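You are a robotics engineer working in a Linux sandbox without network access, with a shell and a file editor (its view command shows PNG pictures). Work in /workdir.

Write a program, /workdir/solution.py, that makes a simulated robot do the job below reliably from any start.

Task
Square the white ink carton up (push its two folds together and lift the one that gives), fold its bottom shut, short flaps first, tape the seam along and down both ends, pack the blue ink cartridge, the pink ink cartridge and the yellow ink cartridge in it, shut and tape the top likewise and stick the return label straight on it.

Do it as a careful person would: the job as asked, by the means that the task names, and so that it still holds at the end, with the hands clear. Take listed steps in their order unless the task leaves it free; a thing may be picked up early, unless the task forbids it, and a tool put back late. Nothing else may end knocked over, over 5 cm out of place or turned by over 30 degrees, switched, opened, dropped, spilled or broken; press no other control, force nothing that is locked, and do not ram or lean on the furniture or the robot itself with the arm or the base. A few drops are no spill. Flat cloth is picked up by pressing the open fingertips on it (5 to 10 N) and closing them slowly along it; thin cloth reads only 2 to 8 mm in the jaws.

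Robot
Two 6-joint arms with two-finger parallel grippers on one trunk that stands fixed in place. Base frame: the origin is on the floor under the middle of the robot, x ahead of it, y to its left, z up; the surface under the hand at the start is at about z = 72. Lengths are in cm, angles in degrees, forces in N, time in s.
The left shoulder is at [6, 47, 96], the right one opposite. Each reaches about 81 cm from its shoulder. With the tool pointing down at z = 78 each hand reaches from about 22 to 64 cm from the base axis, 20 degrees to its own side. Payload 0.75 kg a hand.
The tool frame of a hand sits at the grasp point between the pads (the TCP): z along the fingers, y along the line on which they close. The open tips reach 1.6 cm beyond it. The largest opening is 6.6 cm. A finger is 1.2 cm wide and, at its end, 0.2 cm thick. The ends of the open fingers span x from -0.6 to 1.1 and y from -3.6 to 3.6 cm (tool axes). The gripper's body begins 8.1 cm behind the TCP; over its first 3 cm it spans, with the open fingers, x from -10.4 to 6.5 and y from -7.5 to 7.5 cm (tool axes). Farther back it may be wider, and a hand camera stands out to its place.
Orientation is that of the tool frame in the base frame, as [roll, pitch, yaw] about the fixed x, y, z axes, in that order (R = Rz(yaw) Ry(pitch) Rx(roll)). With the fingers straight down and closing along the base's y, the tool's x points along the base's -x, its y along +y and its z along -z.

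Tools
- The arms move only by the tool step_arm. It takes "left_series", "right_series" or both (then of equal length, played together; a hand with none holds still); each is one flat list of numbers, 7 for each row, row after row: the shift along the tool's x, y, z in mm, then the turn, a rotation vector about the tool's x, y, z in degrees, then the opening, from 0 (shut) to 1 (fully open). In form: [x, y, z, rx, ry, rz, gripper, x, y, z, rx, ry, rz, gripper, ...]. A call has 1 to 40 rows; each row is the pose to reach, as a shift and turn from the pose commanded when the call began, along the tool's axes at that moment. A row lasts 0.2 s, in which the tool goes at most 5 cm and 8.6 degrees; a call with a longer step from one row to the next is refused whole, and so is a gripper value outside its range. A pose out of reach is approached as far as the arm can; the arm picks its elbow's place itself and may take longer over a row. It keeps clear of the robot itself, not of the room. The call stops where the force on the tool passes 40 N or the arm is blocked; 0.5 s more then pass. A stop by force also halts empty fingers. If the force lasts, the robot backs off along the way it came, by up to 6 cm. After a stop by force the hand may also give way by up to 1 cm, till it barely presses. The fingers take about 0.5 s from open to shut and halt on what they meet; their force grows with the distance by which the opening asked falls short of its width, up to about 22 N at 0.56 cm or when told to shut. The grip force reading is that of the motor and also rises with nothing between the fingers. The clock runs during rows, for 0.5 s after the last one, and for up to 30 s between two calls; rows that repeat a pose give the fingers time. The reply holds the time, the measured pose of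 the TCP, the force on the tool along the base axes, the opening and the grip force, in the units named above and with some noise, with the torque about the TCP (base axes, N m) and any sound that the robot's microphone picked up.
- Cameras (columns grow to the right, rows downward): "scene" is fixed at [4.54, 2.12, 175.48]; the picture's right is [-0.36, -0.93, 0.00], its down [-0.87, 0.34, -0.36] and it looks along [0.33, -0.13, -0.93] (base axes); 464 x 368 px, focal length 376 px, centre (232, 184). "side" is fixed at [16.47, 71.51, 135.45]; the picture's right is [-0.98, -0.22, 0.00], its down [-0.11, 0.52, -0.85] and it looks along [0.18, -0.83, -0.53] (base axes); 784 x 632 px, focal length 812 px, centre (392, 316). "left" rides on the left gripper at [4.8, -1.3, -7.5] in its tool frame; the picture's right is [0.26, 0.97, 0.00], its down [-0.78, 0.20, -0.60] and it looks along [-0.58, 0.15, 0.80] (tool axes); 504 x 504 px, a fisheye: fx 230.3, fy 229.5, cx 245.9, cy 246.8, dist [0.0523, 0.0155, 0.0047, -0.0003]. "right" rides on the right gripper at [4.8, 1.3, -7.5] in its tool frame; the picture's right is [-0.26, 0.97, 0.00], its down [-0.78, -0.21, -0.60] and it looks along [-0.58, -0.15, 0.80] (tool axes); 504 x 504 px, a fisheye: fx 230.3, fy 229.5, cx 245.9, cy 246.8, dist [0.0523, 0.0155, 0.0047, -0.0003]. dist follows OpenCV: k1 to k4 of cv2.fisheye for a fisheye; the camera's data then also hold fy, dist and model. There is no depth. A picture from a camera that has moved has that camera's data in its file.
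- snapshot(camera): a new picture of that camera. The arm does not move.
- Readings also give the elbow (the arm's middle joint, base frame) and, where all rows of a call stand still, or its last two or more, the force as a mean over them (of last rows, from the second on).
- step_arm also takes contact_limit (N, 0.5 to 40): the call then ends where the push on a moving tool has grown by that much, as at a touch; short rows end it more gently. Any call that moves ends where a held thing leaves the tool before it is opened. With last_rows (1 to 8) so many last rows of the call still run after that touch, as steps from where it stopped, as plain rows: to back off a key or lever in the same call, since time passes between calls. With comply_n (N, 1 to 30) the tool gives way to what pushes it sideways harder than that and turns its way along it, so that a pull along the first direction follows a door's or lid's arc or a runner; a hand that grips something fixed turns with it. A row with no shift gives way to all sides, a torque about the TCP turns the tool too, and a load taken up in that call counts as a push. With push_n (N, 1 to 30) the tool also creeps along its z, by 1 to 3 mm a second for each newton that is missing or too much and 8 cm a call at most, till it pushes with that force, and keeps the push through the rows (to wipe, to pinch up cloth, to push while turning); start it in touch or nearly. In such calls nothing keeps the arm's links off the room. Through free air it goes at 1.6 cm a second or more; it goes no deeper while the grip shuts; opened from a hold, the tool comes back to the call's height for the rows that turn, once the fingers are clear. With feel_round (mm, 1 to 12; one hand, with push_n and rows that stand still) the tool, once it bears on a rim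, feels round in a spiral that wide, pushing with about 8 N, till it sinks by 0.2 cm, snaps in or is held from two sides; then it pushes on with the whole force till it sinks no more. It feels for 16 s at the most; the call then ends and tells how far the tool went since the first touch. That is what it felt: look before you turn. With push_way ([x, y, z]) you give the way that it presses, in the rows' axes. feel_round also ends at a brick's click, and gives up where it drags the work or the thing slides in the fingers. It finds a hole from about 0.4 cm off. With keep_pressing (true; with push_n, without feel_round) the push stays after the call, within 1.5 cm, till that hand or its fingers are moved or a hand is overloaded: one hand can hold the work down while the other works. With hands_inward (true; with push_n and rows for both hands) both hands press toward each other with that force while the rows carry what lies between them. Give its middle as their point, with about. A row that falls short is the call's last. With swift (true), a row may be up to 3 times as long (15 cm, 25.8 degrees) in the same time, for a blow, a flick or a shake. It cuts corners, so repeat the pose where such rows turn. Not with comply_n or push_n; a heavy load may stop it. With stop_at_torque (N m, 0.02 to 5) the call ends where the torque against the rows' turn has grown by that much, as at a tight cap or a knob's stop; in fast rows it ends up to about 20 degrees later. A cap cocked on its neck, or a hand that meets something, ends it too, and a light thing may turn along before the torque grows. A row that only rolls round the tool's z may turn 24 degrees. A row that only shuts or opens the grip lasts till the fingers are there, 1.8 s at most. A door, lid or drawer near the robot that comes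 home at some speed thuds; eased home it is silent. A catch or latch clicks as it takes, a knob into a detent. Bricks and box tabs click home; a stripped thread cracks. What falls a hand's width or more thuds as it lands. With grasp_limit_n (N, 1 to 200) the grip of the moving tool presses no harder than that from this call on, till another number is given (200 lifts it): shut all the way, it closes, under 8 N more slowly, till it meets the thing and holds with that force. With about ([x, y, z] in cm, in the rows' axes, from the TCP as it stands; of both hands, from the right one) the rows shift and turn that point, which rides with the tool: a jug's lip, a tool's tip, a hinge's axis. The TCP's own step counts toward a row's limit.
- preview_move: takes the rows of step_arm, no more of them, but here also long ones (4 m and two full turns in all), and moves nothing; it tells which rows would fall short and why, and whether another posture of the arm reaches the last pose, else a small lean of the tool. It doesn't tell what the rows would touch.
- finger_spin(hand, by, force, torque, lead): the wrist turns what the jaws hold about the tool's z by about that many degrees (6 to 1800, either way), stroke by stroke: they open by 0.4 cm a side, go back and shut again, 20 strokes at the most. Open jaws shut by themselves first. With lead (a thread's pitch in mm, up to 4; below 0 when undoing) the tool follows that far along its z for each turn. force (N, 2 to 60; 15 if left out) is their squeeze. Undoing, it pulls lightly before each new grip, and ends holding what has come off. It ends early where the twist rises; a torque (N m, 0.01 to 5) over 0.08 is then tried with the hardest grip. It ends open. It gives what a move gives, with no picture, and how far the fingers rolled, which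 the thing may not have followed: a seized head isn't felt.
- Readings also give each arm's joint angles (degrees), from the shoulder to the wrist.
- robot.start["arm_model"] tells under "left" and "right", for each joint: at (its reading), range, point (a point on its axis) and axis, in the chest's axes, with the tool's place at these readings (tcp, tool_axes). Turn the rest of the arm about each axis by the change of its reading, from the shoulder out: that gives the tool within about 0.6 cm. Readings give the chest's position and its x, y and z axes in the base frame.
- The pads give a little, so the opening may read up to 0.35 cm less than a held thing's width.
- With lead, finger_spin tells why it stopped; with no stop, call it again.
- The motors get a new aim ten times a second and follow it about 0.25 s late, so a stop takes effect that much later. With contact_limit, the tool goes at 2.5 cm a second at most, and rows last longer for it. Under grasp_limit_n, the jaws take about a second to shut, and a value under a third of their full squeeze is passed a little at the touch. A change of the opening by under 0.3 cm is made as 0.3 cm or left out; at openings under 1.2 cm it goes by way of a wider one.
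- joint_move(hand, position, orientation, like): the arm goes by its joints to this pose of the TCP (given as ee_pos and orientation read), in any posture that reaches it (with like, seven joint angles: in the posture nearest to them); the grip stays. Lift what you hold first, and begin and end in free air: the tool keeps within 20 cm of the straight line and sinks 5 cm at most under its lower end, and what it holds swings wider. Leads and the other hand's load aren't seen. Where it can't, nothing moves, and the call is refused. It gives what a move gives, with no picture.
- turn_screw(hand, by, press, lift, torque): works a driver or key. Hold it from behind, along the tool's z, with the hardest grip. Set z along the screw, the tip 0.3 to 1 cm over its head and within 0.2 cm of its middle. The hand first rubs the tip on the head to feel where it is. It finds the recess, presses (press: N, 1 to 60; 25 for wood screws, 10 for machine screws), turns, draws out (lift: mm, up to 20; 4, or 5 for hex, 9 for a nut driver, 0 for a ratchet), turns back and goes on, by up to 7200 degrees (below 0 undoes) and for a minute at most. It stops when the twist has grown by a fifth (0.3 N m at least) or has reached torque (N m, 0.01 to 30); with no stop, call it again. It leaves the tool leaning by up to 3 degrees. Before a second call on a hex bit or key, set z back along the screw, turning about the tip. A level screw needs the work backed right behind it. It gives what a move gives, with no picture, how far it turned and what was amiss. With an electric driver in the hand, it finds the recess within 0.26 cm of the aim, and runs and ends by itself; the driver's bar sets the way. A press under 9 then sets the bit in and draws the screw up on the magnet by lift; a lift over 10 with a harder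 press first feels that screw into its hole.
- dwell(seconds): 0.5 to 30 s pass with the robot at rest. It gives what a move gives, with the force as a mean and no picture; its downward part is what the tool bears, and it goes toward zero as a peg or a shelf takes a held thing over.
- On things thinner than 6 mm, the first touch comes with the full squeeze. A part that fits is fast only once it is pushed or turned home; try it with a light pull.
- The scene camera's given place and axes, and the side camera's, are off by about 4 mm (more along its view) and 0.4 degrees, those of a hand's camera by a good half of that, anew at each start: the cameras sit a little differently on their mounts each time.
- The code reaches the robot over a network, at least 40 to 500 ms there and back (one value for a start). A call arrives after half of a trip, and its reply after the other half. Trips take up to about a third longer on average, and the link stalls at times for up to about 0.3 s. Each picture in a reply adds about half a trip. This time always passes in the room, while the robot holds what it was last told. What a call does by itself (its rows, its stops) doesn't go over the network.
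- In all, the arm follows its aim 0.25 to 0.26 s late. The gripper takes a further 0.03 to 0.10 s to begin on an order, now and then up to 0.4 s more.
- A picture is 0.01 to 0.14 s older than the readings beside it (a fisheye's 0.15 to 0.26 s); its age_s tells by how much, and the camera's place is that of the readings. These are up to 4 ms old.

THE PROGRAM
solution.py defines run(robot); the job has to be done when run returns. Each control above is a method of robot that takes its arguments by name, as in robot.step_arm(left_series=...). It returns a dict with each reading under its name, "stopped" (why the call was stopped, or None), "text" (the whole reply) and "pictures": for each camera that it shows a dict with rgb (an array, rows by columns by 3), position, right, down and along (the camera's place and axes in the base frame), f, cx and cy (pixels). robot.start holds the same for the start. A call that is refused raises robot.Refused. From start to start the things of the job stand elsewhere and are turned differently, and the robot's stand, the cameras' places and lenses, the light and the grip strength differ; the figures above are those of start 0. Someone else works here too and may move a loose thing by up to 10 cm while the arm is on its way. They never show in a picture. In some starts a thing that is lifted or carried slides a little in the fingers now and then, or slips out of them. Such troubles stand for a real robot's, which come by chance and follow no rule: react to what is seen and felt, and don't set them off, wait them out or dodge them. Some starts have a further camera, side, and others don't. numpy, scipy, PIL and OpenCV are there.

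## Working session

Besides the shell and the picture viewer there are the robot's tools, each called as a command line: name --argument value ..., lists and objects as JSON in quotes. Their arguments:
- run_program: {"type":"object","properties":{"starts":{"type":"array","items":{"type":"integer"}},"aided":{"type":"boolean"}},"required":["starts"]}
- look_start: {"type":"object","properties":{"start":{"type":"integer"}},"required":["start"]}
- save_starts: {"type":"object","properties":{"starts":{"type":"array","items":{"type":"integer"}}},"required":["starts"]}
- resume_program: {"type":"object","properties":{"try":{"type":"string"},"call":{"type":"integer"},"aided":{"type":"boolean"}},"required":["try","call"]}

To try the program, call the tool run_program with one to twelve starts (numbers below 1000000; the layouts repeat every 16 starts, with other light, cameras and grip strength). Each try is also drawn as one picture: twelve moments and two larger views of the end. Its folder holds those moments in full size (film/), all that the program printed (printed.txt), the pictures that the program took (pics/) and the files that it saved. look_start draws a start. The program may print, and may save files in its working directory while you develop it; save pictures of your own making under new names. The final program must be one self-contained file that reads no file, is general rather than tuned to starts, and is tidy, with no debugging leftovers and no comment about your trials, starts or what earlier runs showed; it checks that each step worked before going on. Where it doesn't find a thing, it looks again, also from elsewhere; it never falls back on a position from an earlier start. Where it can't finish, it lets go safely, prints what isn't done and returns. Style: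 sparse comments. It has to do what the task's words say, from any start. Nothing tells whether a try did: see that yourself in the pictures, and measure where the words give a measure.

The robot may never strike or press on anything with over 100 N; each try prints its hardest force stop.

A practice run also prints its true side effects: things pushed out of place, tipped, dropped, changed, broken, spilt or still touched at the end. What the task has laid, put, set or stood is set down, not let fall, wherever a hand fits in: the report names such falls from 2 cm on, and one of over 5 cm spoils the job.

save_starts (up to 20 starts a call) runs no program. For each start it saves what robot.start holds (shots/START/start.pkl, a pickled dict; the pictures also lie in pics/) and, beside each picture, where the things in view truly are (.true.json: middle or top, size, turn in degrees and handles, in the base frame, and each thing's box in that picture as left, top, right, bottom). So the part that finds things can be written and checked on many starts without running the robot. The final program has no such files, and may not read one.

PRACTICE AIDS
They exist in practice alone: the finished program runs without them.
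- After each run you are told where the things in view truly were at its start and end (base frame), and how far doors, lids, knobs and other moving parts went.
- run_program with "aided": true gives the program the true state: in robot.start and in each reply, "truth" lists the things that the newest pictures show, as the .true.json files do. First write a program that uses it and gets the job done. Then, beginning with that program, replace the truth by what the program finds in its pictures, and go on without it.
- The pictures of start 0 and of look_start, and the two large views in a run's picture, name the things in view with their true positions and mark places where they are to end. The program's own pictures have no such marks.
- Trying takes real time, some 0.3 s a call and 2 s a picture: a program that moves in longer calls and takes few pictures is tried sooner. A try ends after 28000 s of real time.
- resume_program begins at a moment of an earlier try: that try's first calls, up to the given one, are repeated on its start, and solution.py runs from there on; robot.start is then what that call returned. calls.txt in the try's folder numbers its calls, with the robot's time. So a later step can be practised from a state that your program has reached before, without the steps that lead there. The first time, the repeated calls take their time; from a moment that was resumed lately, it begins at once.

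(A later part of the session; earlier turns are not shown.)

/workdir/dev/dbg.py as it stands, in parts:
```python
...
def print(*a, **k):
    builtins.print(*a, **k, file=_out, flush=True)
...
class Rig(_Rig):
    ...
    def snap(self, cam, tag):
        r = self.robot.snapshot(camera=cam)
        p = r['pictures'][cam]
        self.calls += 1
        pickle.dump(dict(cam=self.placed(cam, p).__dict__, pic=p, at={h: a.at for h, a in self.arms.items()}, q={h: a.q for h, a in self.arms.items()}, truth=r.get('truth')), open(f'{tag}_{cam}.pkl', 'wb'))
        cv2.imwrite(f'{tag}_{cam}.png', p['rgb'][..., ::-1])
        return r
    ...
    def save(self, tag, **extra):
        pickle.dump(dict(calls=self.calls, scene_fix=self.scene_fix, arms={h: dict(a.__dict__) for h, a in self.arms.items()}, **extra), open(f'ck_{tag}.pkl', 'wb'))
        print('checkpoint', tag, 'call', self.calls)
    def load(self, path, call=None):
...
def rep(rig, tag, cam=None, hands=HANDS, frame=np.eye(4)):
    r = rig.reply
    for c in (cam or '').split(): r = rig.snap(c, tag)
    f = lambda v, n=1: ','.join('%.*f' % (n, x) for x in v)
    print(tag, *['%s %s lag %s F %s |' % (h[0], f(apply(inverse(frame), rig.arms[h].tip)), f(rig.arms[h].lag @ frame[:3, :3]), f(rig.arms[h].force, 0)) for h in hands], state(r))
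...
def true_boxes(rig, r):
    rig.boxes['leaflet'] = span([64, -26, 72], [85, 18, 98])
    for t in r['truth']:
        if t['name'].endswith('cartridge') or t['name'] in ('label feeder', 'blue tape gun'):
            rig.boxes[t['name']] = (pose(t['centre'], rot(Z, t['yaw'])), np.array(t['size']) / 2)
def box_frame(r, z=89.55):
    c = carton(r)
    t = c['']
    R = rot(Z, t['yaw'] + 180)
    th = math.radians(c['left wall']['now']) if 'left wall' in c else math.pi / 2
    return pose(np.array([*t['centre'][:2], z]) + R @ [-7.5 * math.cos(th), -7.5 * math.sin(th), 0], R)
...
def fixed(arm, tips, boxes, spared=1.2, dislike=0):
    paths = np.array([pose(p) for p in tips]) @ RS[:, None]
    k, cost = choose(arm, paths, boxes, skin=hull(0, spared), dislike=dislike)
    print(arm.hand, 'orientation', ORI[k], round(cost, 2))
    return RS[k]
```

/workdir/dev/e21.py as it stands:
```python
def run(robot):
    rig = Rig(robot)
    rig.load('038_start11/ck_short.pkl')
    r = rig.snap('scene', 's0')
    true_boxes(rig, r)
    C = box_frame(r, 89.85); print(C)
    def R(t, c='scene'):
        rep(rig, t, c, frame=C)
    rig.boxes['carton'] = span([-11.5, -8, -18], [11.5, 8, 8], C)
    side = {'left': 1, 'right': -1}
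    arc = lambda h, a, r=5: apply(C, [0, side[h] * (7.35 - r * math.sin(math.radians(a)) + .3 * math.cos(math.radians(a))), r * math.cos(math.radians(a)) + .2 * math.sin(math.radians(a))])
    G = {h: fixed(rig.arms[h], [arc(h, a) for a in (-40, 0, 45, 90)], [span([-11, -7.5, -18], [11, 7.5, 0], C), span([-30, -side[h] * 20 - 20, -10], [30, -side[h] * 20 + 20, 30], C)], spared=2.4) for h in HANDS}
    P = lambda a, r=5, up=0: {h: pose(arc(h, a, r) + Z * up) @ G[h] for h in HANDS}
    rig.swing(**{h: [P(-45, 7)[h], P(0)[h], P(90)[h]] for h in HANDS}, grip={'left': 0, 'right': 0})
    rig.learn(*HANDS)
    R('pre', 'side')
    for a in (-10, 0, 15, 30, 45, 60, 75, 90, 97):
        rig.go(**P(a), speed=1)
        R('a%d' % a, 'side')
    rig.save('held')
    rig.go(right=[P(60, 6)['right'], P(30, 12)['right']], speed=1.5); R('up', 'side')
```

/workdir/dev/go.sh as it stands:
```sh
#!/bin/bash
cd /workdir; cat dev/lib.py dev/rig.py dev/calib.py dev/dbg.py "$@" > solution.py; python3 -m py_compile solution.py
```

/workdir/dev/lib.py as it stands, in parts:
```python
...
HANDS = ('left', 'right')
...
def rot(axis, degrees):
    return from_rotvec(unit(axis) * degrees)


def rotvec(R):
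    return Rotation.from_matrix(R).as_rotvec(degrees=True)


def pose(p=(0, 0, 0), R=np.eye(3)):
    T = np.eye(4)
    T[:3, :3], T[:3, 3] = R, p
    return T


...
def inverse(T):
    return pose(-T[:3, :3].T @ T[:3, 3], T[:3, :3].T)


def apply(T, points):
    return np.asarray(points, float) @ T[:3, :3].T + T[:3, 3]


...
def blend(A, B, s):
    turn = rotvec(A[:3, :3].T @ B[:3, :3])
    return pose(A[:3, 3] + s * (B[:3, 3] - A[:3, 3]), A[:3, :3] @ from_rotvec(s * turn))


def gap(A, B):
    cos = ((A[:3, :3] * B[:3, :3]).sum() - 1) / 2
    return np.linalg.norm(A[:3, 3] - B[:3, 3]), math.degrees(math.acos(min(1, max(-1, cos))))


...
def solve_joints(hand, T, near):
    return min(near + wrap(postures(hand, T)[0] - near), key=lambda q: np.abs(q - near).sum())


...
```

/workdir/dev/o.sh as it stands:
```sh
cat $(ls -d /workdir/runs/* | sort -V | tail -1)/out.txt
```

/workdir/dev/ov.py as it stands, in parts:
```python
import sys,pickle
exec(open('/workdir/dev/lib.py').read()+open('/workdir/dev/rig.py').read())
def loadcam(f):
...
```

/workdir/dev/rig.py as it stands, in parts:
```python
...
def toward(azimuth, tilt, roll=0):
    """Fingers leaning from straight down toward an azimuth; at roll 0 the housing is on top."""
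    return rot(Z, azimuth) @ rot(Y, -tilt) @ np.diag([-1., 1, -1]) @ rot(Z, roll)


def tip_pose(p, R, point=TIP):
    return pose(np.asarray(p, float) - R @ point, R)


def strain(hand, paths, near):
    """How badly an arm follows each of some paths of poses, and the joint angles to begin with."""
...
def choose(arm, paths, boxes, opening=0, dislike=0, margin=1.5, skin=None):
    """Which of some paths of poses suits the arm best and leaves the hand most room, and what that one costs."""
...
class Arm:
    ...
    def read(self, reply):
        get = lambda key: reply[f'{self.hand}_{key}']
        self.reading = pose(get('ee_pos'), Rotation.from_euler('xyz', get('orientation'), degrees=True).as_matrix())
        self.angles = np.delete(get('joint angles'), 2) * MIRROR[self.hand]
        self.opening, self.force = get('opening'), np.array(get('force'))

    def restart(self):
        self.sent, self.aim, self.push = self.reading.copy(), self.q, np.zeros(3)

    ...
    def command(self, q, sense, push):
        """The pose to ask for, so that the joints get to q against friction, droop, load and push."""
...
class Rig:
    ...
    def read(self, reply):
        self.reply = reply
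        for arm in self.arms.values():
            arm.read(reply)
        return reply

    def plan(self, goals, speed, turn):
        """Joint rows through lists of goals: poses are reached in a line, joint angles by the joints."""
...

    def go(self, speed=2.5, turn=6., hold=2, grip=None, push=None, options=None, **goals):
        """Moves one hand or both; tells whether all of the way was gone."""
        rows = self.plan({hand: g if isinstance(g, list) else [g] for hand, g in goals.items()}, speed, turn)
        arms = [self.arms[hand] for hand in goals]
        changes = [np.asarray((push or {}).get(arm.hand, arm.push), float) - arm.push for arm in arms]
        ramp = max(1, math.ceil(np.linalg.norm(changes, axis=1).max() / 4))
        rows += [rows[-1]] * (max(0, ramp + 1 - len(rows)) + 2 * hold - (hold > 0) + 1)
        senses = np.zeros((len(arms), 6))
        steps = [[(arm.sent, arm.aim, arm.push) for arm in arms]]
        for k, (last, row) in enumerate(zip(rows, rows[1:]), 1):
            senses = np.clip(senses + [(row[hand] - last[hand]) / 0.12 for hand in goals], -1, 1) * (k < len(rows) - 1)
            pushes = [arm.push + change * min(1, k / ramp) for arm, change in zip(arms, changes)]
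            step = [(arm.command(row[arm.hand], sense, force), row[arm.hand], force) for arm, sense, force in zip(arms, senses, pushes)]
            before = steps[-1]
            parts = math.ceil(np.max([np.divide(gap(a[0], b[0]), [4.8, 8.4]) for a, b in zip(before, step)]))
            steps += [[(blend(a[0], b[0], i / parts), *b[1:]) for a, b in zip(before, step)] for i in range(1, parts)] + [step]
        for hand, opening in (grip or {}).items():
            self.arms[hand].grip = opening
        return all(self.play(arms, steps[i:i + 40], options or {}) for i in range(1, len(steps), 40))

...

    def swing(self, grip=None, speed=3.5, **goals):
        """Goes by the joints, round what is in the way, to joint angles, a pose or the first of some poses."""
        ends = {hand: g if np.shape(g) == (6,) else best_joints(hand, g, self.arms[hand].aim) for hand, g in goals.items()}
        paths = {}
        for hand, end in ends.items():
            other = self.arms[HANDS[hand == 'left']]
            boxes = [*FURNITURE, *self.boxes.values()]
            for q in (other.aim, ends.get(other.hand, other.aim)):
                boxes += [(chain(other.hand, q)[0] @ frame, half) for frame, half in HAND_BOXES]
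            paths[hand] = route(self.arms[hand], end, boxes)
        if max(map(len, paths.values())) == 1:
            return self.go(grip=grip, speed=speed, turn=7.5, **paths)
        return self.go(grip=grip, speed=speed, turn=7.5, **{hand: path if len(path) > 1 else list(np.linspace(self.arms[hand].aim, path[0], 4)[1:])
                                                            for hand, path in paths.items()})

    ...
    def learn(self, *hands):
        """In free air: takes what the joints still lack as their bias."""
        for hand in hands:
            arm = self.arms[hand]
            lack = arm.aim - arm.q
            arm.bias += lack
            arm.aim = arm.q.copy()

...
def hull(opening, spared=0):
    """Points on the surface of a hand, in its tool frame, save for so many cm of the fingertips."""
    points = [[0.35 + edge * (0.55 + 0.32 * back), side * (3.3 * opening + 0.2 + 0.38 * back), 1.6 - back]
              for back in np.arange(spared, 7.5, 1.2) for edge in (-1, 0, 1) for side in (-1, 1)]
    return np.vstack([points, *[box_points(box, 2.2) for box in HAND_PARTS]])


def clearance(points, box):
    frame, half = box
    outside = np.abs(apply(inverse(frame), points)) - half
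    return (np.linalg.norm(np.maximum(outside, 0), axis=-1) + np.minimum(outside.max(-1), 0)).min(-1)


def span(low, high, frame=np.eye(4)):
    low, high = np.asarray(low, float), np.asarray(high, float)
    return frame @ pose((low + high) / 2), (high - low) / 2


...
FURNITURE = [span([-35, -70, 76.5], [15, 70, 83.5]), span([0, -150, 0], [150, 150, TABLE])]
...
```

```bash
cd /workdir; cat > dev/e23.py <<'E'
def run(robot):
    rig = Rig(robot)
    rig.load('041_start11/ck_short.pkl')
    r = rig.snap('scene', 's0')
    true_boxes(rig, r)
    C = box_frame(r, 89.35)
    def R(t, c='scene'):
        rep(rig, t, c, frame=C)
    rig.boxes['carton'] = span([-11.5, -8, -18], [11.5, 8, 8], C)
    side = {'left': 1, 'right': -1}
    arc = lambda h, a, r=4: apply(C, [side[h] * (11.15 - r * math.sin(math.radians(a))), 0, .2 + r * math.cos(math.radians(a))])
    boxes = [span([-11, 7.1, -10], [11, 7.5, 7.9], C), span([-11, -7.5, -10], [11, -7.1, 7.9], C), span([-11.3, -7.5, -10], [-11, 7.5, 0], C), span([11, -7.5, -10], [11.3, 7.5, 0], C)]
    G = {h: fixed(rig.arms[h], [arc(h, a) for a in (45, 90, 135)], boxes + [span([-side[h] * 6 - 6, -20, -10], [-side[h] * 6 + 6, 20, 30], C)], 2.4) for h in HANDS}
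    P = lambda a, r=4, up=0: {h: pose(arc(h, a, r) + Z * up) @ G[h] for h in HANDS}
    rig.swing(**{h: [P(90, up=9)[h], P(115)[h]] for h in HANDS}, grip={'left': 0, 'right': 0})
    rig.learn(*HANDS)
    for k, t in enumerate((8, 15)):
        rig.go(**{h: [P(60, 4.5)[h], P(90)[h], P(115)[h], P(136)[h]] for h in HANDS}, speed=1.2)
        rig.read(robot.dwell(seconds=t))
        R('push%d' % k)
        rig.go(**P(90, up=5), speed=1.5)
        R('free%d' % k)
    rig.go(**P(90, up=10), speed=1.5)
    R('up', 'side')
    rig.save('short')
E
dev/go.sh dev/e23.py
```

```text
(no output)
```

resume_program --try "041_start11" --call 161 --aided true

```text
start 11: the program ran to its end; ended at 325 s after 14 calls; force stops 0; side effects: none; picture: runs/042_start11/film.png
truly, at the start (base frame, cm): blue ink cartridge middle [34.3, -34.0, 74.6], turned 3.0 degrees; white ink carton inside top [43.3, 0.0, 79.8], turned -90.0 degrees; pink ink cartridge middle [56.4, -33.7, 74.6], turned -82.0 degrees; yellow ink cartridge middle [47.7, -34.0, 74.6], turned 2.0 degrees; return label middle [55.3, 25.5, 79.5], turned -90.0 degrees; white ink carton left bottom flap middle [39.3, 3.5, 72.8], turned to 0.0 degrees (shut 90.0, open 0.0); white ink carton front bottom flap middle [38.9, 0.0, 72.2], turned to 0.0 degrees (shut 90.0, open 0.0); white ink carton left wall middle [47.8, 3.5, 72.8], turned to 2.0 degrees (shut 90.0, open 0.0); white ink carton right bottom flap middle [39.3, -18.5, 72.4], turned to -0.0 degrees (shut 90.0, open 0.0); white ink carton back bottom flap middle [38.9, -15.0, 73.1], turned to 0.0 degrees (shut 90.0, open 0.0); white ink carton left top flap middle [56.3, 3.5, 72.8], turned to 0.0 degrees (shut 90.0, open 0.0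); white ink carton right wall middle [47.8, -18.5, 72.4], turned to 2.0 degrees (shut 90.0, open 0.0); white ink carton back wall middle [47.8, -15.0, 73.1], turned to 178.0 degrees (shut 90.0, open 0.0); white ink carton front top flap middle [56.7, 0.0, 72.2], turned to 0.0 degrees (shut 90.0, open 0.0); blue tape gun middle [51.2, -47.3, 74.9], turned -2.0 degrees; label feeder middle [57.9, 25.5, 75.7], turned -90.0 degrees
truly, at the end (base frame, cm): white ink carton middle [31.2, 2.2, 84.6], turned -126.0 degrees; blue ink cartridge middle [34.3, -34.0, 74.6], turned 3.0 degrees; white ink carton inside top [37.4, -2.3, 89.1], turned -126.0 degrees; pink ink cartridge middle [56.4, -33.7, 74.6], turned -82.0 degrees; yellow ink cartridge middle [48.2, -34.0, 74.6], turned -1.0 degrees; return label middle [55.3, 25.5, 79.5], turned -90.0 degrees; white ink carton right bottom flap middle [32.9, -8.7, 90.0], turned to 79.1 degrees (shut 90.0, open 0.0); white ink carton left bottom flap middle [41.5, 3.5, 90.1], turned to 77.6 degrees (shut 90.0, open 0.0); white ink carton front bottom flap middle [31.2, 2.2, 93.5], turned to -0.0 degrees (shut 90.0, open 0.0); white ink carton back bottom flap middle [43.2, -7.4, 93.5], turned to 0.1 degrees (shut 90.0, open 0.0); white ink carton right wall middle [30.6, -11.6, 84.6], turned to 87.4 degrees (shut 90.0, open 0.0); white ink carton left wall middle [43.8, 6.4, 84.6], turned to 87.4 degrees (shut 90.0, open 0.0); white ink carton back wall middle [43.2, -7.4, 84.6], turned to 92.6 degrees (shut 90.0, open 0.0); white ink carton right top flap middle [30.6, -11.6, 76.2], turned to 0.4 degrees (shut 90.0, open 0.0); white ink carton left top flap middle [43.8, 6.5, 76.2], turned to -0.6 degrees (shut 90.0, open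 0.0); white ink carton front top flap middle [31.2, 2.2, 75.8], turned to 0.2 degrees (shut 90.0, open 0.0)
truly, parts that move: white ink carton left bottom flap turns from 90 (shut) to 0 (open) degrees: 0 at the start, 0 to 129.2 on the way, 77.6 at the end; white ink carton front bottom flap turns from 90 (shut) to 0 (open) degrees: 0 at the start, 0 to 0.1 on the way, -0 at the end; white ink carton left wall turns from 90 (shut) to 0 (open) degrees: 2 at the start, 2 to 87.6 on the way, 87.4 at the end; white ink carton right bottom flap turns from 90 (shut) to 0 (open) degrees: -0 at the start, -0 to 131 on the way, 79.1 at the end; white ink carton back bottom flap turns from 90 (shut) to 0 (open) degrees: 0 at the start, 0 to 0.4 on the way, 0.1 at the end; white ink carton left top flap turns from 90 (shut) to 0 (open) degrees: 0 at the start, -0.6 to 0 on the way, -0.6 at the end; white ink carton right wall turns from 90 (shut) to 0 (open) degrees: 2 at the start, 2 to 87.6 on the way, 87.4 at the end; white ink carton back wall turns from 90 (shut) to 0 (open) degrees: 178 at the start, 92.4 to 178 on the way, 92.6 at the end
```

```bash
cd /workdir; dev/o.sh
```

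```text
left orientation (-120, 10, 60) 1.39
right orientation (60, 10, -60) 1.13
push0 l 7.8,-0.2,-2.1 lag 0.6,0.2,-0.6 F -1,-2,2 | r -7.9,0.1,-2.2 lag -0.4,-0.1,-0.5 F 3,3,2 |  C=[31.2, 2.2, 84.6]/-126/90 lb=128 lt=-1 LW=88 rb=131
free0 l 7.2,-0.2,5.5 lag -0.0,0.2,-0.3 F -4,5,-2 | r -7.2,0.0,5.2 lag 0.0,-0.0,0.0 F -3,-2,-2 |  C=[31.2, 2.2, 84.6]/-126/90 lb=77 lt=-1 LW=87 rb=79
push1 l 7.8,-0.3,-2.0 lag 0.5,0.3,-0.7 F -1,-2,2 | r -7.9,0.0,-2.2 lag -0.5,-0.0,-0.5 F 1,4,1 |  C=[31.2, 2.2, 84.6]/-126/90 lb=128 lt=-1 LW=88 rb=131
free1 l 7.2,-0.1,5.6 lag -0.1,0.1,-0.4 F -6,6,-3 | r -6.9,-0.1,5.2 lag -0.2,0.1,-0.0 F 0,1,1 |  C=[31.2, 2.2, 84.6]/-126/90 lb=78 lt=-1 LW=87 rb=79
up l 7.1,-0.1,10.9 lag 0.0,0.1,-0.7 F -6,6,-3 | r -7.1,0.0,10.1 lag -0.0,-0.0,0.1 F 1,1,0 |  C=[31.2, 2.2, 84.6]/-126/90 lb=78 lt=-1 LW=87 rb=79
checkpoint short call 175
```

```bash
cd /workdir; sed -e "s#038_start11/ck_short#042_start11/ck_short#; s/box_frame(r, 89.85); print(C)/box_frame(r, 89.75)/; s/(-10, 0, 15, 30, 45, 60, 75, 90, 97)/(-10, 10, 20, 30, 45, 60, 75, 90, 97)/" dev/e21.py > dev/e24.py
python3 - <<'E'
s=open('/workdir/dev/e24.py').read()
s=s.replace("        R('a%d' % a, 'side')\n","        R('a%d' % a, 'side')\n        if np.linalg.norm(rig.right.lag) > 3.5: return\n")
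s=s.replace("    rig.save('held')","    rig.read(robot.dwell(seconds=6))\n    rig.save('held')")
open('/workdir/dev/e24.py','w').write(s)
E
dev/go.sh dev/e24.py
```

```text
(no output)
```

resume_program --try "042_start11" --call 175 --aided true

```text
start 11: the program ran to its end; ended at 347 s after 13 calls; force stops 0; side effects: ink carton back bottom is still touched; ink carton front bottom is still touched; picture: runs/043_start11/film.png
truly, at the start (base frame, cm): blue ink cartridge middle [34.3, -34.0, 74.6], turned 3.0 degrees; white ink carton inside top [43.3, 0.0, 79.8], turned -90.0 degrees; pink ink cartridge middle [56.4, -33.7, 74.6], turned -82.0 degrees; yellow ink cartridge middle [47.7, -34.0, 74.6], turned 2.0 degrees; return label middle [55.3, 25.5, 79.5], turned -90.0 degrees; white ink carton left bottom flap middle [39.3, 3.5, 72.8], turned to 0.0 degrees (shut 90.0, open 0.0); white ink carton front bottom flap middle [38.9, 0.0, 72.2], turned to 0.0 degrees (shut 90.0, open 0.0); white ink carton left wall middle [47.8, 3.5, 72.8], turned to 2.0 degrees (shut 90.0, open 0.0); white ink carton right bottom flap middle [39.3, -18.5, 72.4], turned to -0.0 degrees (shut 90.0, open 0.0); white ink carton back bottom flap middle [38.9, -15.0, 73.1], turned to 0.0 degrees (shut 90.0, open 0.0); white ink carton left top flap middle [56.3, 3.5, 72.8], turned to 0.0 degrees (shut 90.0, open 0.0); white ink carton right wall middle [47.8, -18.5, 72.4], turned to 2.0 degrees (shut 90.0, open 0.0); white ink carton back wall middle [47.8, -15.0, 73.1], turned to 178.0 degrees (shut 90.0, open 0.0); white ink carton front top flap middle [56.7, 0.0, 72.2], turned to 0.0 degrees (shut 90.0, open 0.0); blue tape gun middle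 [51.2, -47.3, 74.9], turned -2.0 degrees; label feeder middle [57.9, 25.5, 75.7], turned -90.0 degrees
truly, at the end (base frame, cm): white ink carton middle [31.9, 0.8, 84.6], turned -126.0 degrees; blue ink cartridge middle [34.3, -34.0, 74.6], turned 3.0 degrees; white ink carton inside top [38.2, -3.8, 89.0], turned -126.0 degrees; pink ink cartridge middle [56.4, -33.7, 74.6], turned -82.0 degrees; yellow ink cartridge middle [48.2, -34.0, 74.6], turned -1.0 degrees; return label middle [55.3, 25.5, 79.5], turned -90.0 degrees; white ink carton front bottom flap middle [32.9, 0.1, 93.4], turned to 16.7 degrees (shut 90.0, open 0.0); white ink carton back bottom flap middle [43.5, -7.7, 93.3], turned to 16.6 degrees (shut 90.0, open 0.0); white ink carton back wall middle [44.3, -8.3, 84.5], turned to 90.1 degrees (shut 90.0, open 0.0); white ink carton right bottom flap middle [33.8, -9.8, 89.9], turned to 80.0 degrees (shut 90.0, open 0.0); white ink carton left bottom flap middle [42.6, 2.2, 89.9], turned to 79.9 degrees (shut 90.0, open 0.0); white ink carton right wall middle [31.5, -12.8, 84.6], turned to 89.9 degrees (shut 90.0, open 0.0); white ink carton left wall middle [44.7, 5.3, 84.6], turned to 89.9 degrees (shut 90.0, open 0.0); white ink carton front top flap middle [31.7, 1.0, 75.8], turned to -3.9 degrees (shut 90.0, open 0.0); white ink carton back top flap middle [43.7, -7.8, 75.7], turned to 11.4 degrees (shut 90.0, open 0.0); white ink carton right top flap middle [31.5, -12.7, 76.1], turned to 0.4 degrees (shut 90.0, open 0.0)
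truly, parts that move: white ink carton left bottom flap turns from 90 (shut) to 0 (open) degrees: 0 at the start, 0 to 129.2 on the way, 79.9 at the end; white ink carton front bottom flap turns from 90 (shut) to 0 (open) degrees: 0 at the start, 0 to 16.7 on the way, 16.7 at the end; white ink carton left wall turns from 90 (shut) to 0 (open) degrees: 2 at the start, 2 to 90 on the way, 89.9 at the end; white ink carton right bottom flap turns from 90 (shut) to 0 (open) degrees: -0 at the start, -0 to 131 on the way, 80 at the end; white ink carton back bottom flap turns from 90 (shut) to 0 (open) degrees: 0 at the start, 0 to 16.6 on the way, 16.6 at the end; white ink carton left top flap turns from 90 (shut) to 0 (open) degrees: 0 at the start, -0.6 to 0 on the way, -0.6 at the end; white ink carton right wall turns from 90 (shut) to 0 (open) degrees: 2 at the start, 2 to 90 on the way, 89.9 at the end; white ink carton back wall turns from 90 (shut) to 0 (open) degrees: 178 at the start, 90 to 178 on the way, 90.1 at the end
```

```bash
cd /workdir; dev/o.sh
```

```text
left orientation (-30, 30, 150) 0.55
right orientation (105, 45, 90) 0.55
pre l -0.1,12.4,5.0 lag 0.0,0.0,0.0 F -0,2,-0 | r 0.1,-12.7,4.9 lag 0.0,0.0,0.1 F -1,-1,-2 |  C=[31.2, 2.2, 84.6]/-126/90 bt=1 lb=78 LW=87 rb=79
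a-10 l 0.1,8.4,4.7 lag -0.1,0.1,0.2 F -1,3,-0 | r 0.1,-8.5,4.9 lag -0.1,0.0,-0.0 F -1,-2,-1 |  C=[31.1, 2.3, 84.6]/-126/90 bt=1 lb=78 LW=87 rb=79
a10 l -0.2,7.1,4.9 lag 0.2,-0.3,0.1 F -5,4,-0 | r 0.0,-7.9,4.9 lag -0.0,1.1,0.0 F 6,-3,1 |  C=[31.0, 2.0, 84.7]/-127/90 bb=10 bt=1 fb=11 lb=78 LW=90 rb=79
a20 l -0.4,6.3,4.9 lag 0.4,-0.4,-0.2 F -8,5,7 | r 0.1,-7.9,5.0 lag -0.1,2.0,-0.3 F 9,-6,3 |  C=[31.2, 1.6, 84.6]/-127/90 bb=14 bt=4 fb=14 ft=-1 lb=78 LW=90 rb=79
a30 l -0.6,5.8,4.9 lag 0.6,-0.7,-0.4 F -14,16,3 | r 0.0,-8.2,4.9 lag -0.0,3.0,-0.5 F 11,-8,2 |  C=[31.4, 1.2, 84.6]/-126/90 bb=15 bt=7 fb=15 ft=-3 lb=79 LW=90 rb=79
a45 l -1.0,5.0,4.5 lag 1.0,-1.0,-0.8 F -16,15,6 | r 0.0,-8.8,4.8 lag -0.0,4.8,-1.1 F 17,-12,6 |  C=[31.9, 0.8, 84.6]/-126/90 bb=16 bt=12 fb=17 ft=-4 lb=80 LW=90 rb=80
```

```bash
cd /workdir; python3 - <<'E'
s=open('dev/rig.py').read()
a=s.index("    def go(self"); b=s.index("    def swing(self")
s=s[:a]+'''    def go(self, speed=2.5, turn=6., hold=2, grip=None, ease=False, push=None, options=None, **goals):
        """Moves one hand or both; tells whether all of the way was gone. With ease the jaws move in step with it."""
        rows = self.plan({hand: g if isinstance(g, list) else [g] for hand, g in goals.items()}, speed, turn)
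        arms, moving = [self.arms[hand] for hand in goals], len(rows) - 1
        changes = [np.asarray((push or {}).get(arm.hand, arm.push), float) - arm.push for arm in arms]
        ramp = max(1, math.ceil(np.linalg.norm(changes, axis=1).max() / 4))
        rows += [rows[-1]] * (max(0, ramp - moving) + max(1, 2 * hold))
        senses = np.zeros((len(arms), 6))
        steps = [[(arm.sent, arm.aim, arm.push, arm.grip) for arm in arms]]
        for k, (last, row) in enumerate(zip(rows, rows[1:]), 1):
            senses = np.clip(senses + [(row[hand] - last[hand]) / 0.12 for hand in goals], -1, 1) * (k < len(rows) - 1)
            before, step = steps[-1], []
            for arm, sense, change in zip(arms, senses, changes):
                force = arm.push + change * min(1, k / ramp)
                opening = np.interp(k if ease else moving, [0, moving], [arm.grip, (grip or {}).get(arm.hand, arm.grip)])
                step.append((arm.command(row[arm.hand], sense, force), row[arm.hand], force, opening))
            parts = math.ceil(np.max([np.divide(gap(a[0], b[0]), [4.8, 8.4]) for a, b in zip(before, step)]))
            steps += [[(blend(a[0], b[0], i / parts), *b[1:]) for a, b in zip(before, step)] for i in range(1, parts)] + [step]
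        return all(self.play(arms, steps[i:i + 40], options or {}) for i in range(1, len(steps), 40))

    def play(self, arms, steps, options):
        series = {}
        for arm, column in zip(arms, zip(*steps)):
            moves = [(inverse(arm.sent) @ T, opening) for T, _, _, opening in column]
            series[arm.hand + '_series'] = [round(float(v), 4) for D, opening in moves for v in (*D[:3, 3] * 10, *rotvec(D[:3, :3]), opening)]
        reply = self.read(self.robot.step_arm(**series, **options))
        short = re.search(r'out of reach.*?row (\\d+)', reply['text'])
        for arm, reached in zip(arms, steps[int(short[1]) - 1 if short else -1]):
            arm.sent, arm.aim, arm.push, arm.grip = reached
            if reply['stopped']:
                arm.restart()
            elif np.abs(arm.q - arm.aim).max() > 25:
                arm.aim = solve_joints(arm.hand, arm.goal, arm.q)
        return not (reply['stopped'] or short)

'''+s[b:]
open('dev/rig.py','w').write(s)
E
cat > dev/e25.py <<'E'
def run(robot):
    rig = Rig(robot)
    rig.load('042_start11/ck_short.pkl')
    r = rig.snap('scene', 's0')
    true_boxes(rig, r)
    C = box_frame(r, 89.35)
    def R(t, c='scene'):
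        rep(rig, t, c, frame=C)
    rig.boxes['carton'] = span([-11.5, -8, -18], [11.5, 8, 8], C)
    W = {'left': C, 'right': C @ pose(R=rot(Z, 180))}
    boxes = [span([-11, 7.1, -10], [11, 7.5, 7.9], C), span([-11, -7.5, -10], [11, -7.1, 7.9], C)]
    options = [(yaw + flip, tilt, y) for yaw in (-20, -10, 0, 10, 20) for flip in (90, -90) for tilt in (0, 8, 16) for y in (-2, -1, 0, 1, 2)]
    P = lambda h, o, x, z: W[h] @ tip_pose([x, o[2], z], toward(o[0], o[1]))
    O = {}
    for h in HANDS:
        k, cost = choose(rig.arms[h], [[P(h, o, *p) for p in ((8.8, 6), (8.8, -2.6), (10.6, -2.6))] for o in options], boxes, 1, dislike=[abs(abs(o[0]) - 90) / 100 + abs(o[2]) / 20 for o in options])
        O[h] = options[k]; print(h, O[h], cost)
    at = lambda x, z: {h: P(h, O[h], x, z) for h in HANDS}
    rig.swing(**at(8.8, 10), grip={'left': 1, 'right': 1})
    rig.learn(*HANDS)
    rig.go(**at(8.8, -2.7), speed=1.2, push={h: -4 * Z for h in HANDS})
    R('in')
    rig.go(**at(10.5, -2.7), speed=.3, grip={'left': .26, 'right': .26}, ease=True)
    R('closed', 'scene side'); print(rig.left.opening, rig.right.opening)
    rig.read(robot.dwell(seconds=6))
    rig.go(**at(10.3, 0), speed=.8, grip={'left': .4, 'right': .4}, push={h: 0 * Z for h in HANDS})
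    rig.go(**at(10.3, 10))
    R('up')
    C = box_frame(rig.snap('scene', 's1'), 89.75)
    side = {'left': 1, 'right': -1}
    arc = lambda h, a, r=5: apply(C, [0, side[h] * (7.35 - r * math.sin(math.radians(a)) + .3 * math.cos(math.radians(a))), r * math.cos(math.radians(a)) + .2 * math.sin(math.radians(a))])
    G = {h: fixed(rig.arms[h], [arc(h, a) for a in (-40, 0, 45, 90)], [span([-11, -7.5, -18], [11, 7.5, 0], C), span([-30, -side[h] * 20 - 20, -10], [30, -side[h] * 20 + 20, 30], C)], spared=2.4) for h in HANDS}
    P = lambda a, r=5, up=0: {h: pose(arc(h, a, r) + Z * up) @ G[h] for h in HANDS}
    rig.swing(**{h: [P(-45, 7)[h], P(0)[h], P(90)[h]] for h in HANDS}, grip={'left': 0, 'right': 0})
    rig.learn(*HANDS)
    for a in (-10, 15, 30, 45, 60, 75, 90, 97):
        rig.go(**P(a), speed=1)
        R('a%d' % a, 'scene')
        if np.linalg.norm(rig.right.lag) > 3.5: return
    rig.read(robot.dwell(seconds=6))
    rig.go(**{h: [P(60, 5.5)[h], P(30, 7)[h], P(20, 13)[h]] for h in HANDS}, speed=1.5); R('up', 'side')
    rig.save('long')
E
dev/go.sh dev/e25.py
```

```text
(no output)
```

resume_program --try "042_start11" --call 175 --aided true

```text
start 11: the program ran to its end; ended at 390 s after 32 calls; force stops 0; side effects: none; picture: runs/044_start11/film.png
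truly, at the start (base frame, cm): blue ink cartridge middle [34.3, -34.0, 74.6], turned 3.0 degrees; white ink carton inside top [43.3, 0.0, 79.8], turned -90.0 degrees; pink ink cartridge middle [56.4, -33.7, 74.6], turned -82.0 degrees; yellow ink cartridge middle [47.7, -34.0, 74.6], turned 2.0 degrees; return label middle [55.3, 25.5, 79.5], turned -90.0 degrees; white ink carton left bottom flap middle [39.3, 3.5, 72.8], turned to 0.0 degrees (shut 90.0, open 0.0); white ink carton front bottom flap middle [38.9, 0.0, 72.2], turned to 0.0 degrees (shut 90.0, open 0.0); white ink carton left wall middle [47.8, 3.5, 72.8], turned to 2.0 degrees (shut 90.0, open 0.0); white ink carton right bottom flap middle [39.3, -18.5, 72.4], turned to -0.0 degrees (shut 90.0, open 0.0); white ink carton back bottom flap middle [38.9, -15.0, 73.1], turned to 0.0 degrees (shut 90.0, open 0.0); white ink carton left top flap middle [56.3, 3.5, 72.8], turned to 0.0 degrees (shut 90.0, open 0.0); white ink carton right wall middle [47.8, -18.5, 72.4], turned to 2.0 degrees (shut 90.0, open 0.0); white ink carton back wall middle [47.8, -15.0, 73.1], turned to 178.0 degrees (shut 90.0, open 0.0); white ink carton front top flap middle [56.7, 0.0, 72.2], turned to 0.0 degrees (shut 90.0, open 0.0); blue tape gun middle [51.2, -47.3, 74.9], turned -2.0 degrees; label feeder middle [57.9, 25.5, 75.7], turned -90.0 degrees
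truly, at the end (base frame, cm): white ink carton middle [31.1, 2.3, 84.6], turned -129.0 degrees; blue ink cartridge middle [34.3, -34.0, 74.6], turned 3.0 degrees; white ink carton inside top [37.1, -2.5, 89.1], turned -129.0 degrees; pink ink cartridge middle [56.4, -33.7, 74.6], turned -82.0 degrees; yellow ink cartridge middle [48.2, -34.0, 74.6], turned -1.0 degrees; return label middle [55.3, 25.5, 79.5], turned -90.0 degrees; white ink carton front bottom flap middle [33.5, 0.4, 92.1], turned to 51.6 degrees (shut 90.0, open 0.0); white ink carton back bottom flap middle [40.5, -5.8, 92.1], turned to 52.2 degrees (shut 90.0, open 0.0); white ink carton right bottom flap middle [32.4, -8.4, 89.2], turned to 92.5 degrees (shut 90.0, open 0.0); white ink carton left bottom flap middle [41.6, 3.1, 89.4], turned to 88.2 degrees (shut 90.0, open 0.0); white ink carton back wall middle [42.8, -7.7, 84.6], turned to 91.5 degrees (shut 90.0, open 0.0); white ink carton right wall middle [29.9, -11.3, 84.6], turned to 88.5 degrees (shut 90.0, open 0.0); white ink carton left wall middle [44.1, 6.0, 84.6], turned to 88.5 degrees (shut 90.0, open 0.0); white ink carton front top flap middle [31.2, 2.3, 75.8], turned to 1.5 degrees (shut 90.0, open 0.0); white ink carton back top flap middle [42.8, -7.6, 75.8], turned to 0.9 degrees (shut 90.0, open 0.0); white ink carton right top flap middle [29.9, -11.3, 76.2], turned to 0.4 degrees (shut 90.0, open 0.0)
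truly, parts that move: white ink carton left bottom flap turns from 90 (shut) to 0 (open) degrees: 0 at the start, 0 to 155.9 on the way, 88.2 at the end; white ink carton front bottom flap turns from 90 (shut) to 0 (open) degrees: 0 at the start, 0 to 89.9 on the way, 51.6 at the end; white ink carton left wall turns from 90 (shut) to 0 (open) degrees: 2 at the start, 2 to 90 on the way, 88.5 at the end; white ink carton right bottom flap turns from 90 (shut) to 0 (open) degrees: -0 at the start, -0 to 164.1 on the way, 92.5 at the end; white ink carton back bottom flap turns from 90 (shut) to 0 (open) degrees: 0 at the start, 0 to 89.6 on the way, 52.2 at the end; white ink carton left top flap turns from 90 (shut) to 0 (open) degrees: 0 at the start, -0.6 to 0 on the way, -0.6 at the end; white ink carton right wall turns from 90 (shut) to 0 (open) degrees: 2 at the start, 2 to 90 on the way, 88.5 at the end; white ink carton back wall turns from 90 (shut) to 0 (open) degrees: 178 at the start, 90 to 178 on the way, 91.5 at the end
```

```bash
cd /workdir; dev/o.sh
```

```text
left (-90, 8, 1) 1.1070715482132054
right (-90, 8, -2) 0.6435765795261924
in l 8.9,0.7,-1.6 lag -0.1,0.3,-1.1 F -1,2,15 | r -8.8,2.0,-3.0 lag -0.0,0.0,0.3 F 2,2,2 |  C=[31.2, 2.2, 84.6]/-126/90 fb=13 lb=108 lt=-1 LW=87 rb=120
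  !! 180 ['stopped in row 7 (right hand): the held thing left the tool; the commanded pose is now the measured one']
closed l 10.9,0.6,-1.5 lag 0.0,0.0,0.0 F 1,0,2 | r -10.4,2.0,-3.1 lag 0.1,-0.0,0.1 F 2,2,3 |  C=[31.5, 2.6, 84.6]/-128/90 fb=13 ft=-1 lb=136 lt=-1 LW=88 rb=164
1.04 1.85
up l 10.1,1.1,9.6 lag 0.2,-0.1,0.4 F -3,4,-3 | r -10.1,2.1,10.0 lag -0.2,-0.1,-0.0 F 2,2,1 |  C=[31.3, 2.2, 84.6]/-128/90 fb=3 lb=84 lt=-1 LW=88 rb=93
left orientation (-30, 30, 150) 0.51
right orientation (105, 45, 90) 0.58
a-10 l -0.1,8.5,4.8 lag 0.1,0.1,0.1 F 1,-2,0 | r -0.1,-8.7,5.0 lag 0.1,0.2,-0.1 F 2,1,-1 |  C=[31.3, 2.2, 84.6]/-128/90 bt=1 fb=3 lb=84 LW=88 rb=92
a15 l -0.4,6.6,4.8 lag 0.4,-0.2,0.1 F -4,-1,3 | r -0.2,-7.7,5.2 lag 0.2,1.4,-0.3 F 9,-1,2 |  C=[31.3, 2.1, 84.7]/-129/90 bb=11 bt=2 fb=16 lb=84 LW=89 rb=92
a30 l -0.5,5.3,4.4 lag 0.5,-0.2,0.1 F -5,3,2 | r -0.1,-6.7,5.0 lag 0.1,1.6,-0.6 F 8,-3,3 |  C=[31.2, 2.1, 84.6]/-129/90 bb=22 bt=2 fb=31 lb=85 LW=90 rb=92
a45 l -0.5,4.1,3.6 lag 0.5,-0.1,0.0 F -4,1,2 | r -0.1,-5.4,4.3 lag 0.1,1.4,-0.6 F 5,-3,2 |  C=[31.2, 2.1, 84.6]/-129/90 bb=38 bt=2 fb=45 lb=86 LW=90 rb=92
a60 l -0.6,3.3,2.8 lag 0.6,-0.1,-0.1 F -5,4,2 | r -0.0,-4.3,3.2 lag 0.0,1.2,-0.5 F 6,-2,3 |  C=[31.2, 2.0, 84.6]/-129/90 bb=55 bt=2 fb=56 lb=87 LW=90 rb=92
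a75 l -0.5,2.7,2.0 lag 0.5,-0.1,-0.5 F -4,2,4 | r 0.0,-3.7,2.1 lag -0.0,1.1,-0.6 F 5,-3,4 |  C=[31.2, 2.0, 84.6]/-129/90 bb=69 bt=2 fb=69 lb=88 LW=90 rb=92
a90 l -0.5,2.3,0.8 lag 0.5,0.0,-0.6 F -3,0,4 | r 0.1,-3.2,0.8 lag -0.1,0.8,-0.6 F 5,-1,2 |  C=[31.2, 2.1, 84.6]/-129/90 bb=84 bt=2 fb=85 ft=1 lb=89 LW=90 rb=92
a97 l -0.5,2.2,0.4 lag 0.5,0.1,-0.8 F -5,5,3 | r 0.1,-3.1,0.3 lag -0.1,0.7,-0.7 F 2,-0,3 |  C=[31.2, 2.1, 84.6]/-129/90 bb=90 bt=2 fb=90 ft=1 lb=90 LW=90 rb=92
up l -0.2,3.2,12.2 lag 0.2,0.0,0.1 F -2,5,-4 | r -0.3,-3.3,12.4 lag 0.3,0.2,-0.1 F -5,-3,-3 |  C=[31.1, 2.3, 84.6]/-129/90 bb=52 bt=1 fb=52 ft=2 lb=88 LW=88 rb=92
checkpoint long call 207
```

```bash
cd /workdir; cat dev/e15.py; cat > /tmp/s3.py <<'E'
import builtins
exec(open('/workdir/dev/lib.py').read()+open('/workdir/dev/rig.py').read())
np.set_printoptions(precision=0, suppress=True, linewidth=200)
def gunpose(p, psi, lam):
    t = rot(Z, psi) @ X
    l = math.radians(lam)
    u = -(math.cos(l) * Z + math.sin(l) * t); v = -(math.cos(l) * t - math.sin(l) * Z)
    return pose(p, np.column_stack([u, v, np.cross(u, v)]))
GT=pose([-18.5,-3.3,2.35], rot(Y,10)@np.diag([-1.,1,-1]))
import sys
for l0,l1 in ((0,60),(-40,60),(-70,70),(-100,80)):
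  res=[]
  for x in range(30,54,4):
    for y in range(-20,9,4):
      for psi in range(75,181,15):
        t=rot(Z,psi)@X; tot=0
        for top in (90.1,82.7):
          pts=[(-12.5,top-5,l0),(-12.5,top,l0*.8),(-11,top+1.2,min(l0/3,0)),(-5,top+1.2,-5),(5,top+1.2,0),(11,top+1.2,l1/3),(12.5,top,l1*.9),(12.5,top-5,l1)]
          path=np.array([gunpose(np.array([x,y,z])+s*t,psi,l)@inverse(GT) for s,z,l in pts])
          c,q=strain('right',path,np.zeros(6))
          P=hull(.3)@path[:,:3,:3].swapaxes(1,2)+path[:,None,:3,3]
          room=min(clearance(P,b).min() for b in FURNITURE+[span([63,-26,72],[85,18,98])])
          tot=max(tot,c+max(0,1.5-room))
        res.append((round(float(tot),2),x,y,psi,q))
  res.sort(key=lambda r:r[0])
  print(l0,l1)
  for r in res[:7]: print('  ',*r)
E
python3 /tmp/s3.py
```

```text
def run(robot):
    rig = Rig(robot)
    rig.load('018_start0/ck_cal.pkl')
    G = pose([55.15, -52.9, 74.9], rot(Z, -2))
    HOLD = pose([-18.4, 3.4, -.9], np.diag([-1., 1, -1]))
    T = G @ HOLD
    def R(t, c='scene'):
        for k in c.split(): r = rig.snap(k, t)
        print(t, rig.right.tip, 'lag', rig.right.lag, rig.right.force, rig.right.opening, rig.reply['right_grip_force'], rig.reply['right_ft_torque'])
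        gun_state(rig, r)
    rig.swing(right=shifted(T, Z * 12), grip={'right': .7})
    rig.go(right=shifted(T, Z * 4)); rig.learn('right')
    rig.go(right=T, speed=1)
    R('at', 'right scene')
    rig.jaws(right=0, wait=5)
    R('grip')
    for z in (2, 4, 7, 10, 14, 18, 22):
        rig.go(right=shifted(T, Z * z + X * z * z / 50), speed=.8)
        R('up%d' % z)
    R('up', 'right side scene')
    rig.read(robot.dwell(seconds=5))
    R('dwell')
    rig.save('gun')
0 60
   1.08 38 -16 105 [  31.    1.  150. -160.   52.  -10.]
   1.18 42 -16 105 [  26.    5.  143. -165.   49.   -8.]
   2.13 46 -16 105 [  23.   10.  135. -169.   46.   -6.]
   2.35 34 -16 105 [  38.   -4.  156. -152.   55.  -13.]
   2.83 34 -20 105 [  26.   -8.  161. -166.   54.   -6.]
   2.91 34 -20 90 [  51.   -9.  163. -122.   64.  -23.]
   3.11 30 -20 90 [  65.  -13.  167. -108.   70.  -26.]
-40 60
   17.88 30 -16 90 [  19.   32.  179. -167.  113.   47.]
   18.49 34 -16 90 [  11.   22.  172. -176.   97.   42.]
   20.67 46 -20 135 [ -8.  46.  86. 105.  63.  87.]
   20.71 38 -16 90 [   8.   19.  165. -179.   86.   41.]
   20.89 50 -20 135 [ -8.  52.  73. -78. -61. -86.]
   20.89 50 -16 135 [ -3.  51.  74. 106.  57.  92.]
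   20.91 42 -20 120 [ -13.   31.  120.  -56.  -64. -115.]
-70 70
   21.05 42 -20 120 [-18.  52. 105. -61. -75. -90.]
   21.1 50 -16 120 [-10.  58.  87. -57. -65. -81.]
   21.15 46 -20 120 [-17.  55.  96. 119.  71.  96.]
   21.18 46 -16 120 [-11.  54.  98. -55. -70. -87.]
   21.3 42 -20 105 [ -22.   47.  127.  -47.  -83. -106.]
   21.31 38 -20 105 [-26.  47. 134. 130.  87.  69.]
   21.68 50 -12 120 [ -5.  57.  89. -52. -64. -84.]
-100 80
   34.64 34 -20 120 [-22.  70. 109. 118.  91. 101.]
   34.64 34 -16 120 [-15.  70. 111. 125.  92.  99.]
   34.72 34 -12 120 [ -7.  70. 113. 133.  94.  98.]
   34.74 38 -12 120 [ -6.  70. 105. 134.  88. 103.]
   34.75 30 -20 120 [-25.  70. 116. 115.  94.  94.]
   34.78 42 -20 105 [-21.  70. 113. 134.  94.  98.]
   34.83 30 -12 135 [ -3.  71. 101. 122.  87. 107.]
```

```bash
cd /workdir; sed -e 's/^GT=pose/GT=pose(R=rot(Z,180))@pose/' /tmp/s3.py > /tmp/s4.py; python3 /tmp/s4.py
python3 - <<'E'
s=open('/workdir/dev/e25.py').read()
s=s.replace("""    W = {'left': C, 'right': C @ pose(R=rot(Z, 180))}
""","""    D = pose([41, -13, 89.35], rot(Z, 108))
    W = {'left': np.eye(4), 'right': pose(R=rot(Z, 180))}
""")
s=s.replace("P = lambda h, o, x, z: W[h] @ tip_pose","P = lambda h, o, x, z, C=C: C @ W[h] @ tip_pose")
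s=s.replace("for yaw in (-20, -10, 0, 10, 20)","for yaw in (-25, -15, 0, 15, 25)")
s=s.replace("((8.8, 6), (8.8, -2.6), (10.6, -2.6))]","((8.8, 6), (8.8, -2.2), (10.6, -2.2))] + [P(h, o, 10.6, 8, blend(C, D, s)) for s in (.5, 1)]").replace("boxes, 1, dislike","boxes, 1, margin=2, dislike")
s=s.replace("at = lambda x, z: {h: P(h, O[h], x, z) for h in HANDS}","at = lambda x, z, C=C: {h: P(h, O[h], x, z, C) for h in HANDS}")
s=s.replace("rig.swing(**at(8.8, 10),","rig.swing(**{h: [at(8.8, 10)[h], at(10, 0, D)[h]] for h in HANDS},")
s=s.replace("-2.7","-2.1").replace("push={h: -4 * Z","push={h: -3 * Z")
s=s.replace("""    rig.read(robot.dwell(seconds=6))
    rig.go(**at(10.3, 0), speed=.8, grip={'left': .4, 'right': .4}, push={h: 0 * Z for h in HANDS})
    rig.go(**at(10.3, 10))
""","""    rig.go(**{h: [at(10.5, -2.1, blend(C, D, s))[h] for s in np.linspace(0, 1, 7)] for h in HANDS}, speed=1, turn=3, push={h: -3 * Z for h in HANDS}, grip={'left': .24, 'right': .24})
    R('dragged')
    rig.read(robot.dwell(seconds=3))
    rig.go(**at(10.3, 0, D), speed=.8, grip={'left': .4, 'right': .4}, push={h: 0 * Z for h in HANDS})
    rig.go(**at(10.3, 10, D))
""")
s=s.replace("    side = {","    rig.boxes['carton'] = span([-11.5, -8, -18], [11.5, 8, 8], C)\n    side = {")
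s=s.replace("(-10, 15, 30, 45, 60, 75, 90, 97)","(-10, 30, 60, 80, 97)")
open('/workdir/dev/e26.py','w').write(s)
E
dev/go.sh dev/e26.py
```

```text
0 60
   0.55 46 -20 135 [  4.  23. 113. -58. -50.  37.]
   0.58 42 -20 120 [  8.  10. 136. -29. -49.  16.]
   0.69 46 -20 120 [  7.  15. 127. -32. -46.  19.]
   0.71 50 -20 135 [  3.  28. 103. -61. -48.  42.]
   0.73 46 -16 120 [ 14.  16. 126. -23. -43.  14.]
   0.74 42 -16 120 [ 16.  11. 134. -19. -46.  11.]
   0.76 50 -16 120 [ 13.  21. 117. -27. -40.  18.]
-40 60
   0.63 46 -20 135 [ -8.  46.  86. -75. -63.  87.]
   0.68 42 -20 120 [-13.  31. 120. -56. -64.  65.]
   0.79 42 -20 105 [-13.  23. 140. -38. -69.  51.]
   0.79 46 -20 120 [-11.  35. 110. -57. -61.  69.]
   0.83 46 -16 120 [ -6.  34. 112. -51. -59.  66.]
   0.85 42 -16 120 [ -6.  30. 121. -49. -62.  62.]
   0.86 50 -16 120 [ -5.  39. 102. -53. -55.  71.]
-70 70
   0.8 42 -20 120 [-18.  52. 105. -61. -75.  90.]
   0.95 46 -20 120 [-17.  55.  96. -61. -71.  96.]
   1.05 42 -16 120 [-12.  51. 108. -55. -74.  87.]
   1.05 46 -16 120 [-11.  54.  98. -55. -70.  93.]
   1.11 42 -20 105 [-22.  47. 127. -47. -83.  74.]
   1.13 50 -16 120 [-10.  58.  87. -57. -65.  99.]
   1.21 38 -20 105 [-26.  47. 134. -50. -87.  69.]
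-100 80
   15.21 38 -12 120 [ -6.  70. 105. -46. -88. 103.]
   15.23 38 -16 120 [-13.  70. 103. -53. -88. 105.]
   15.24 34 -20 120 [-22.  70. 109. -62. -91. 101.]
   15.26 30 -8 135 [  3.  71. 101. -52. -87. 106.]
   15.27 34 -16 120 [-15.  70. 111. -55. -92.  99.]
   15.3 30 -12 135 [ -3.  71. 101. -58. -87. 107.]
   15.32 38 -20 120 [-20.  71. 101. -59. -88. 107.]
```

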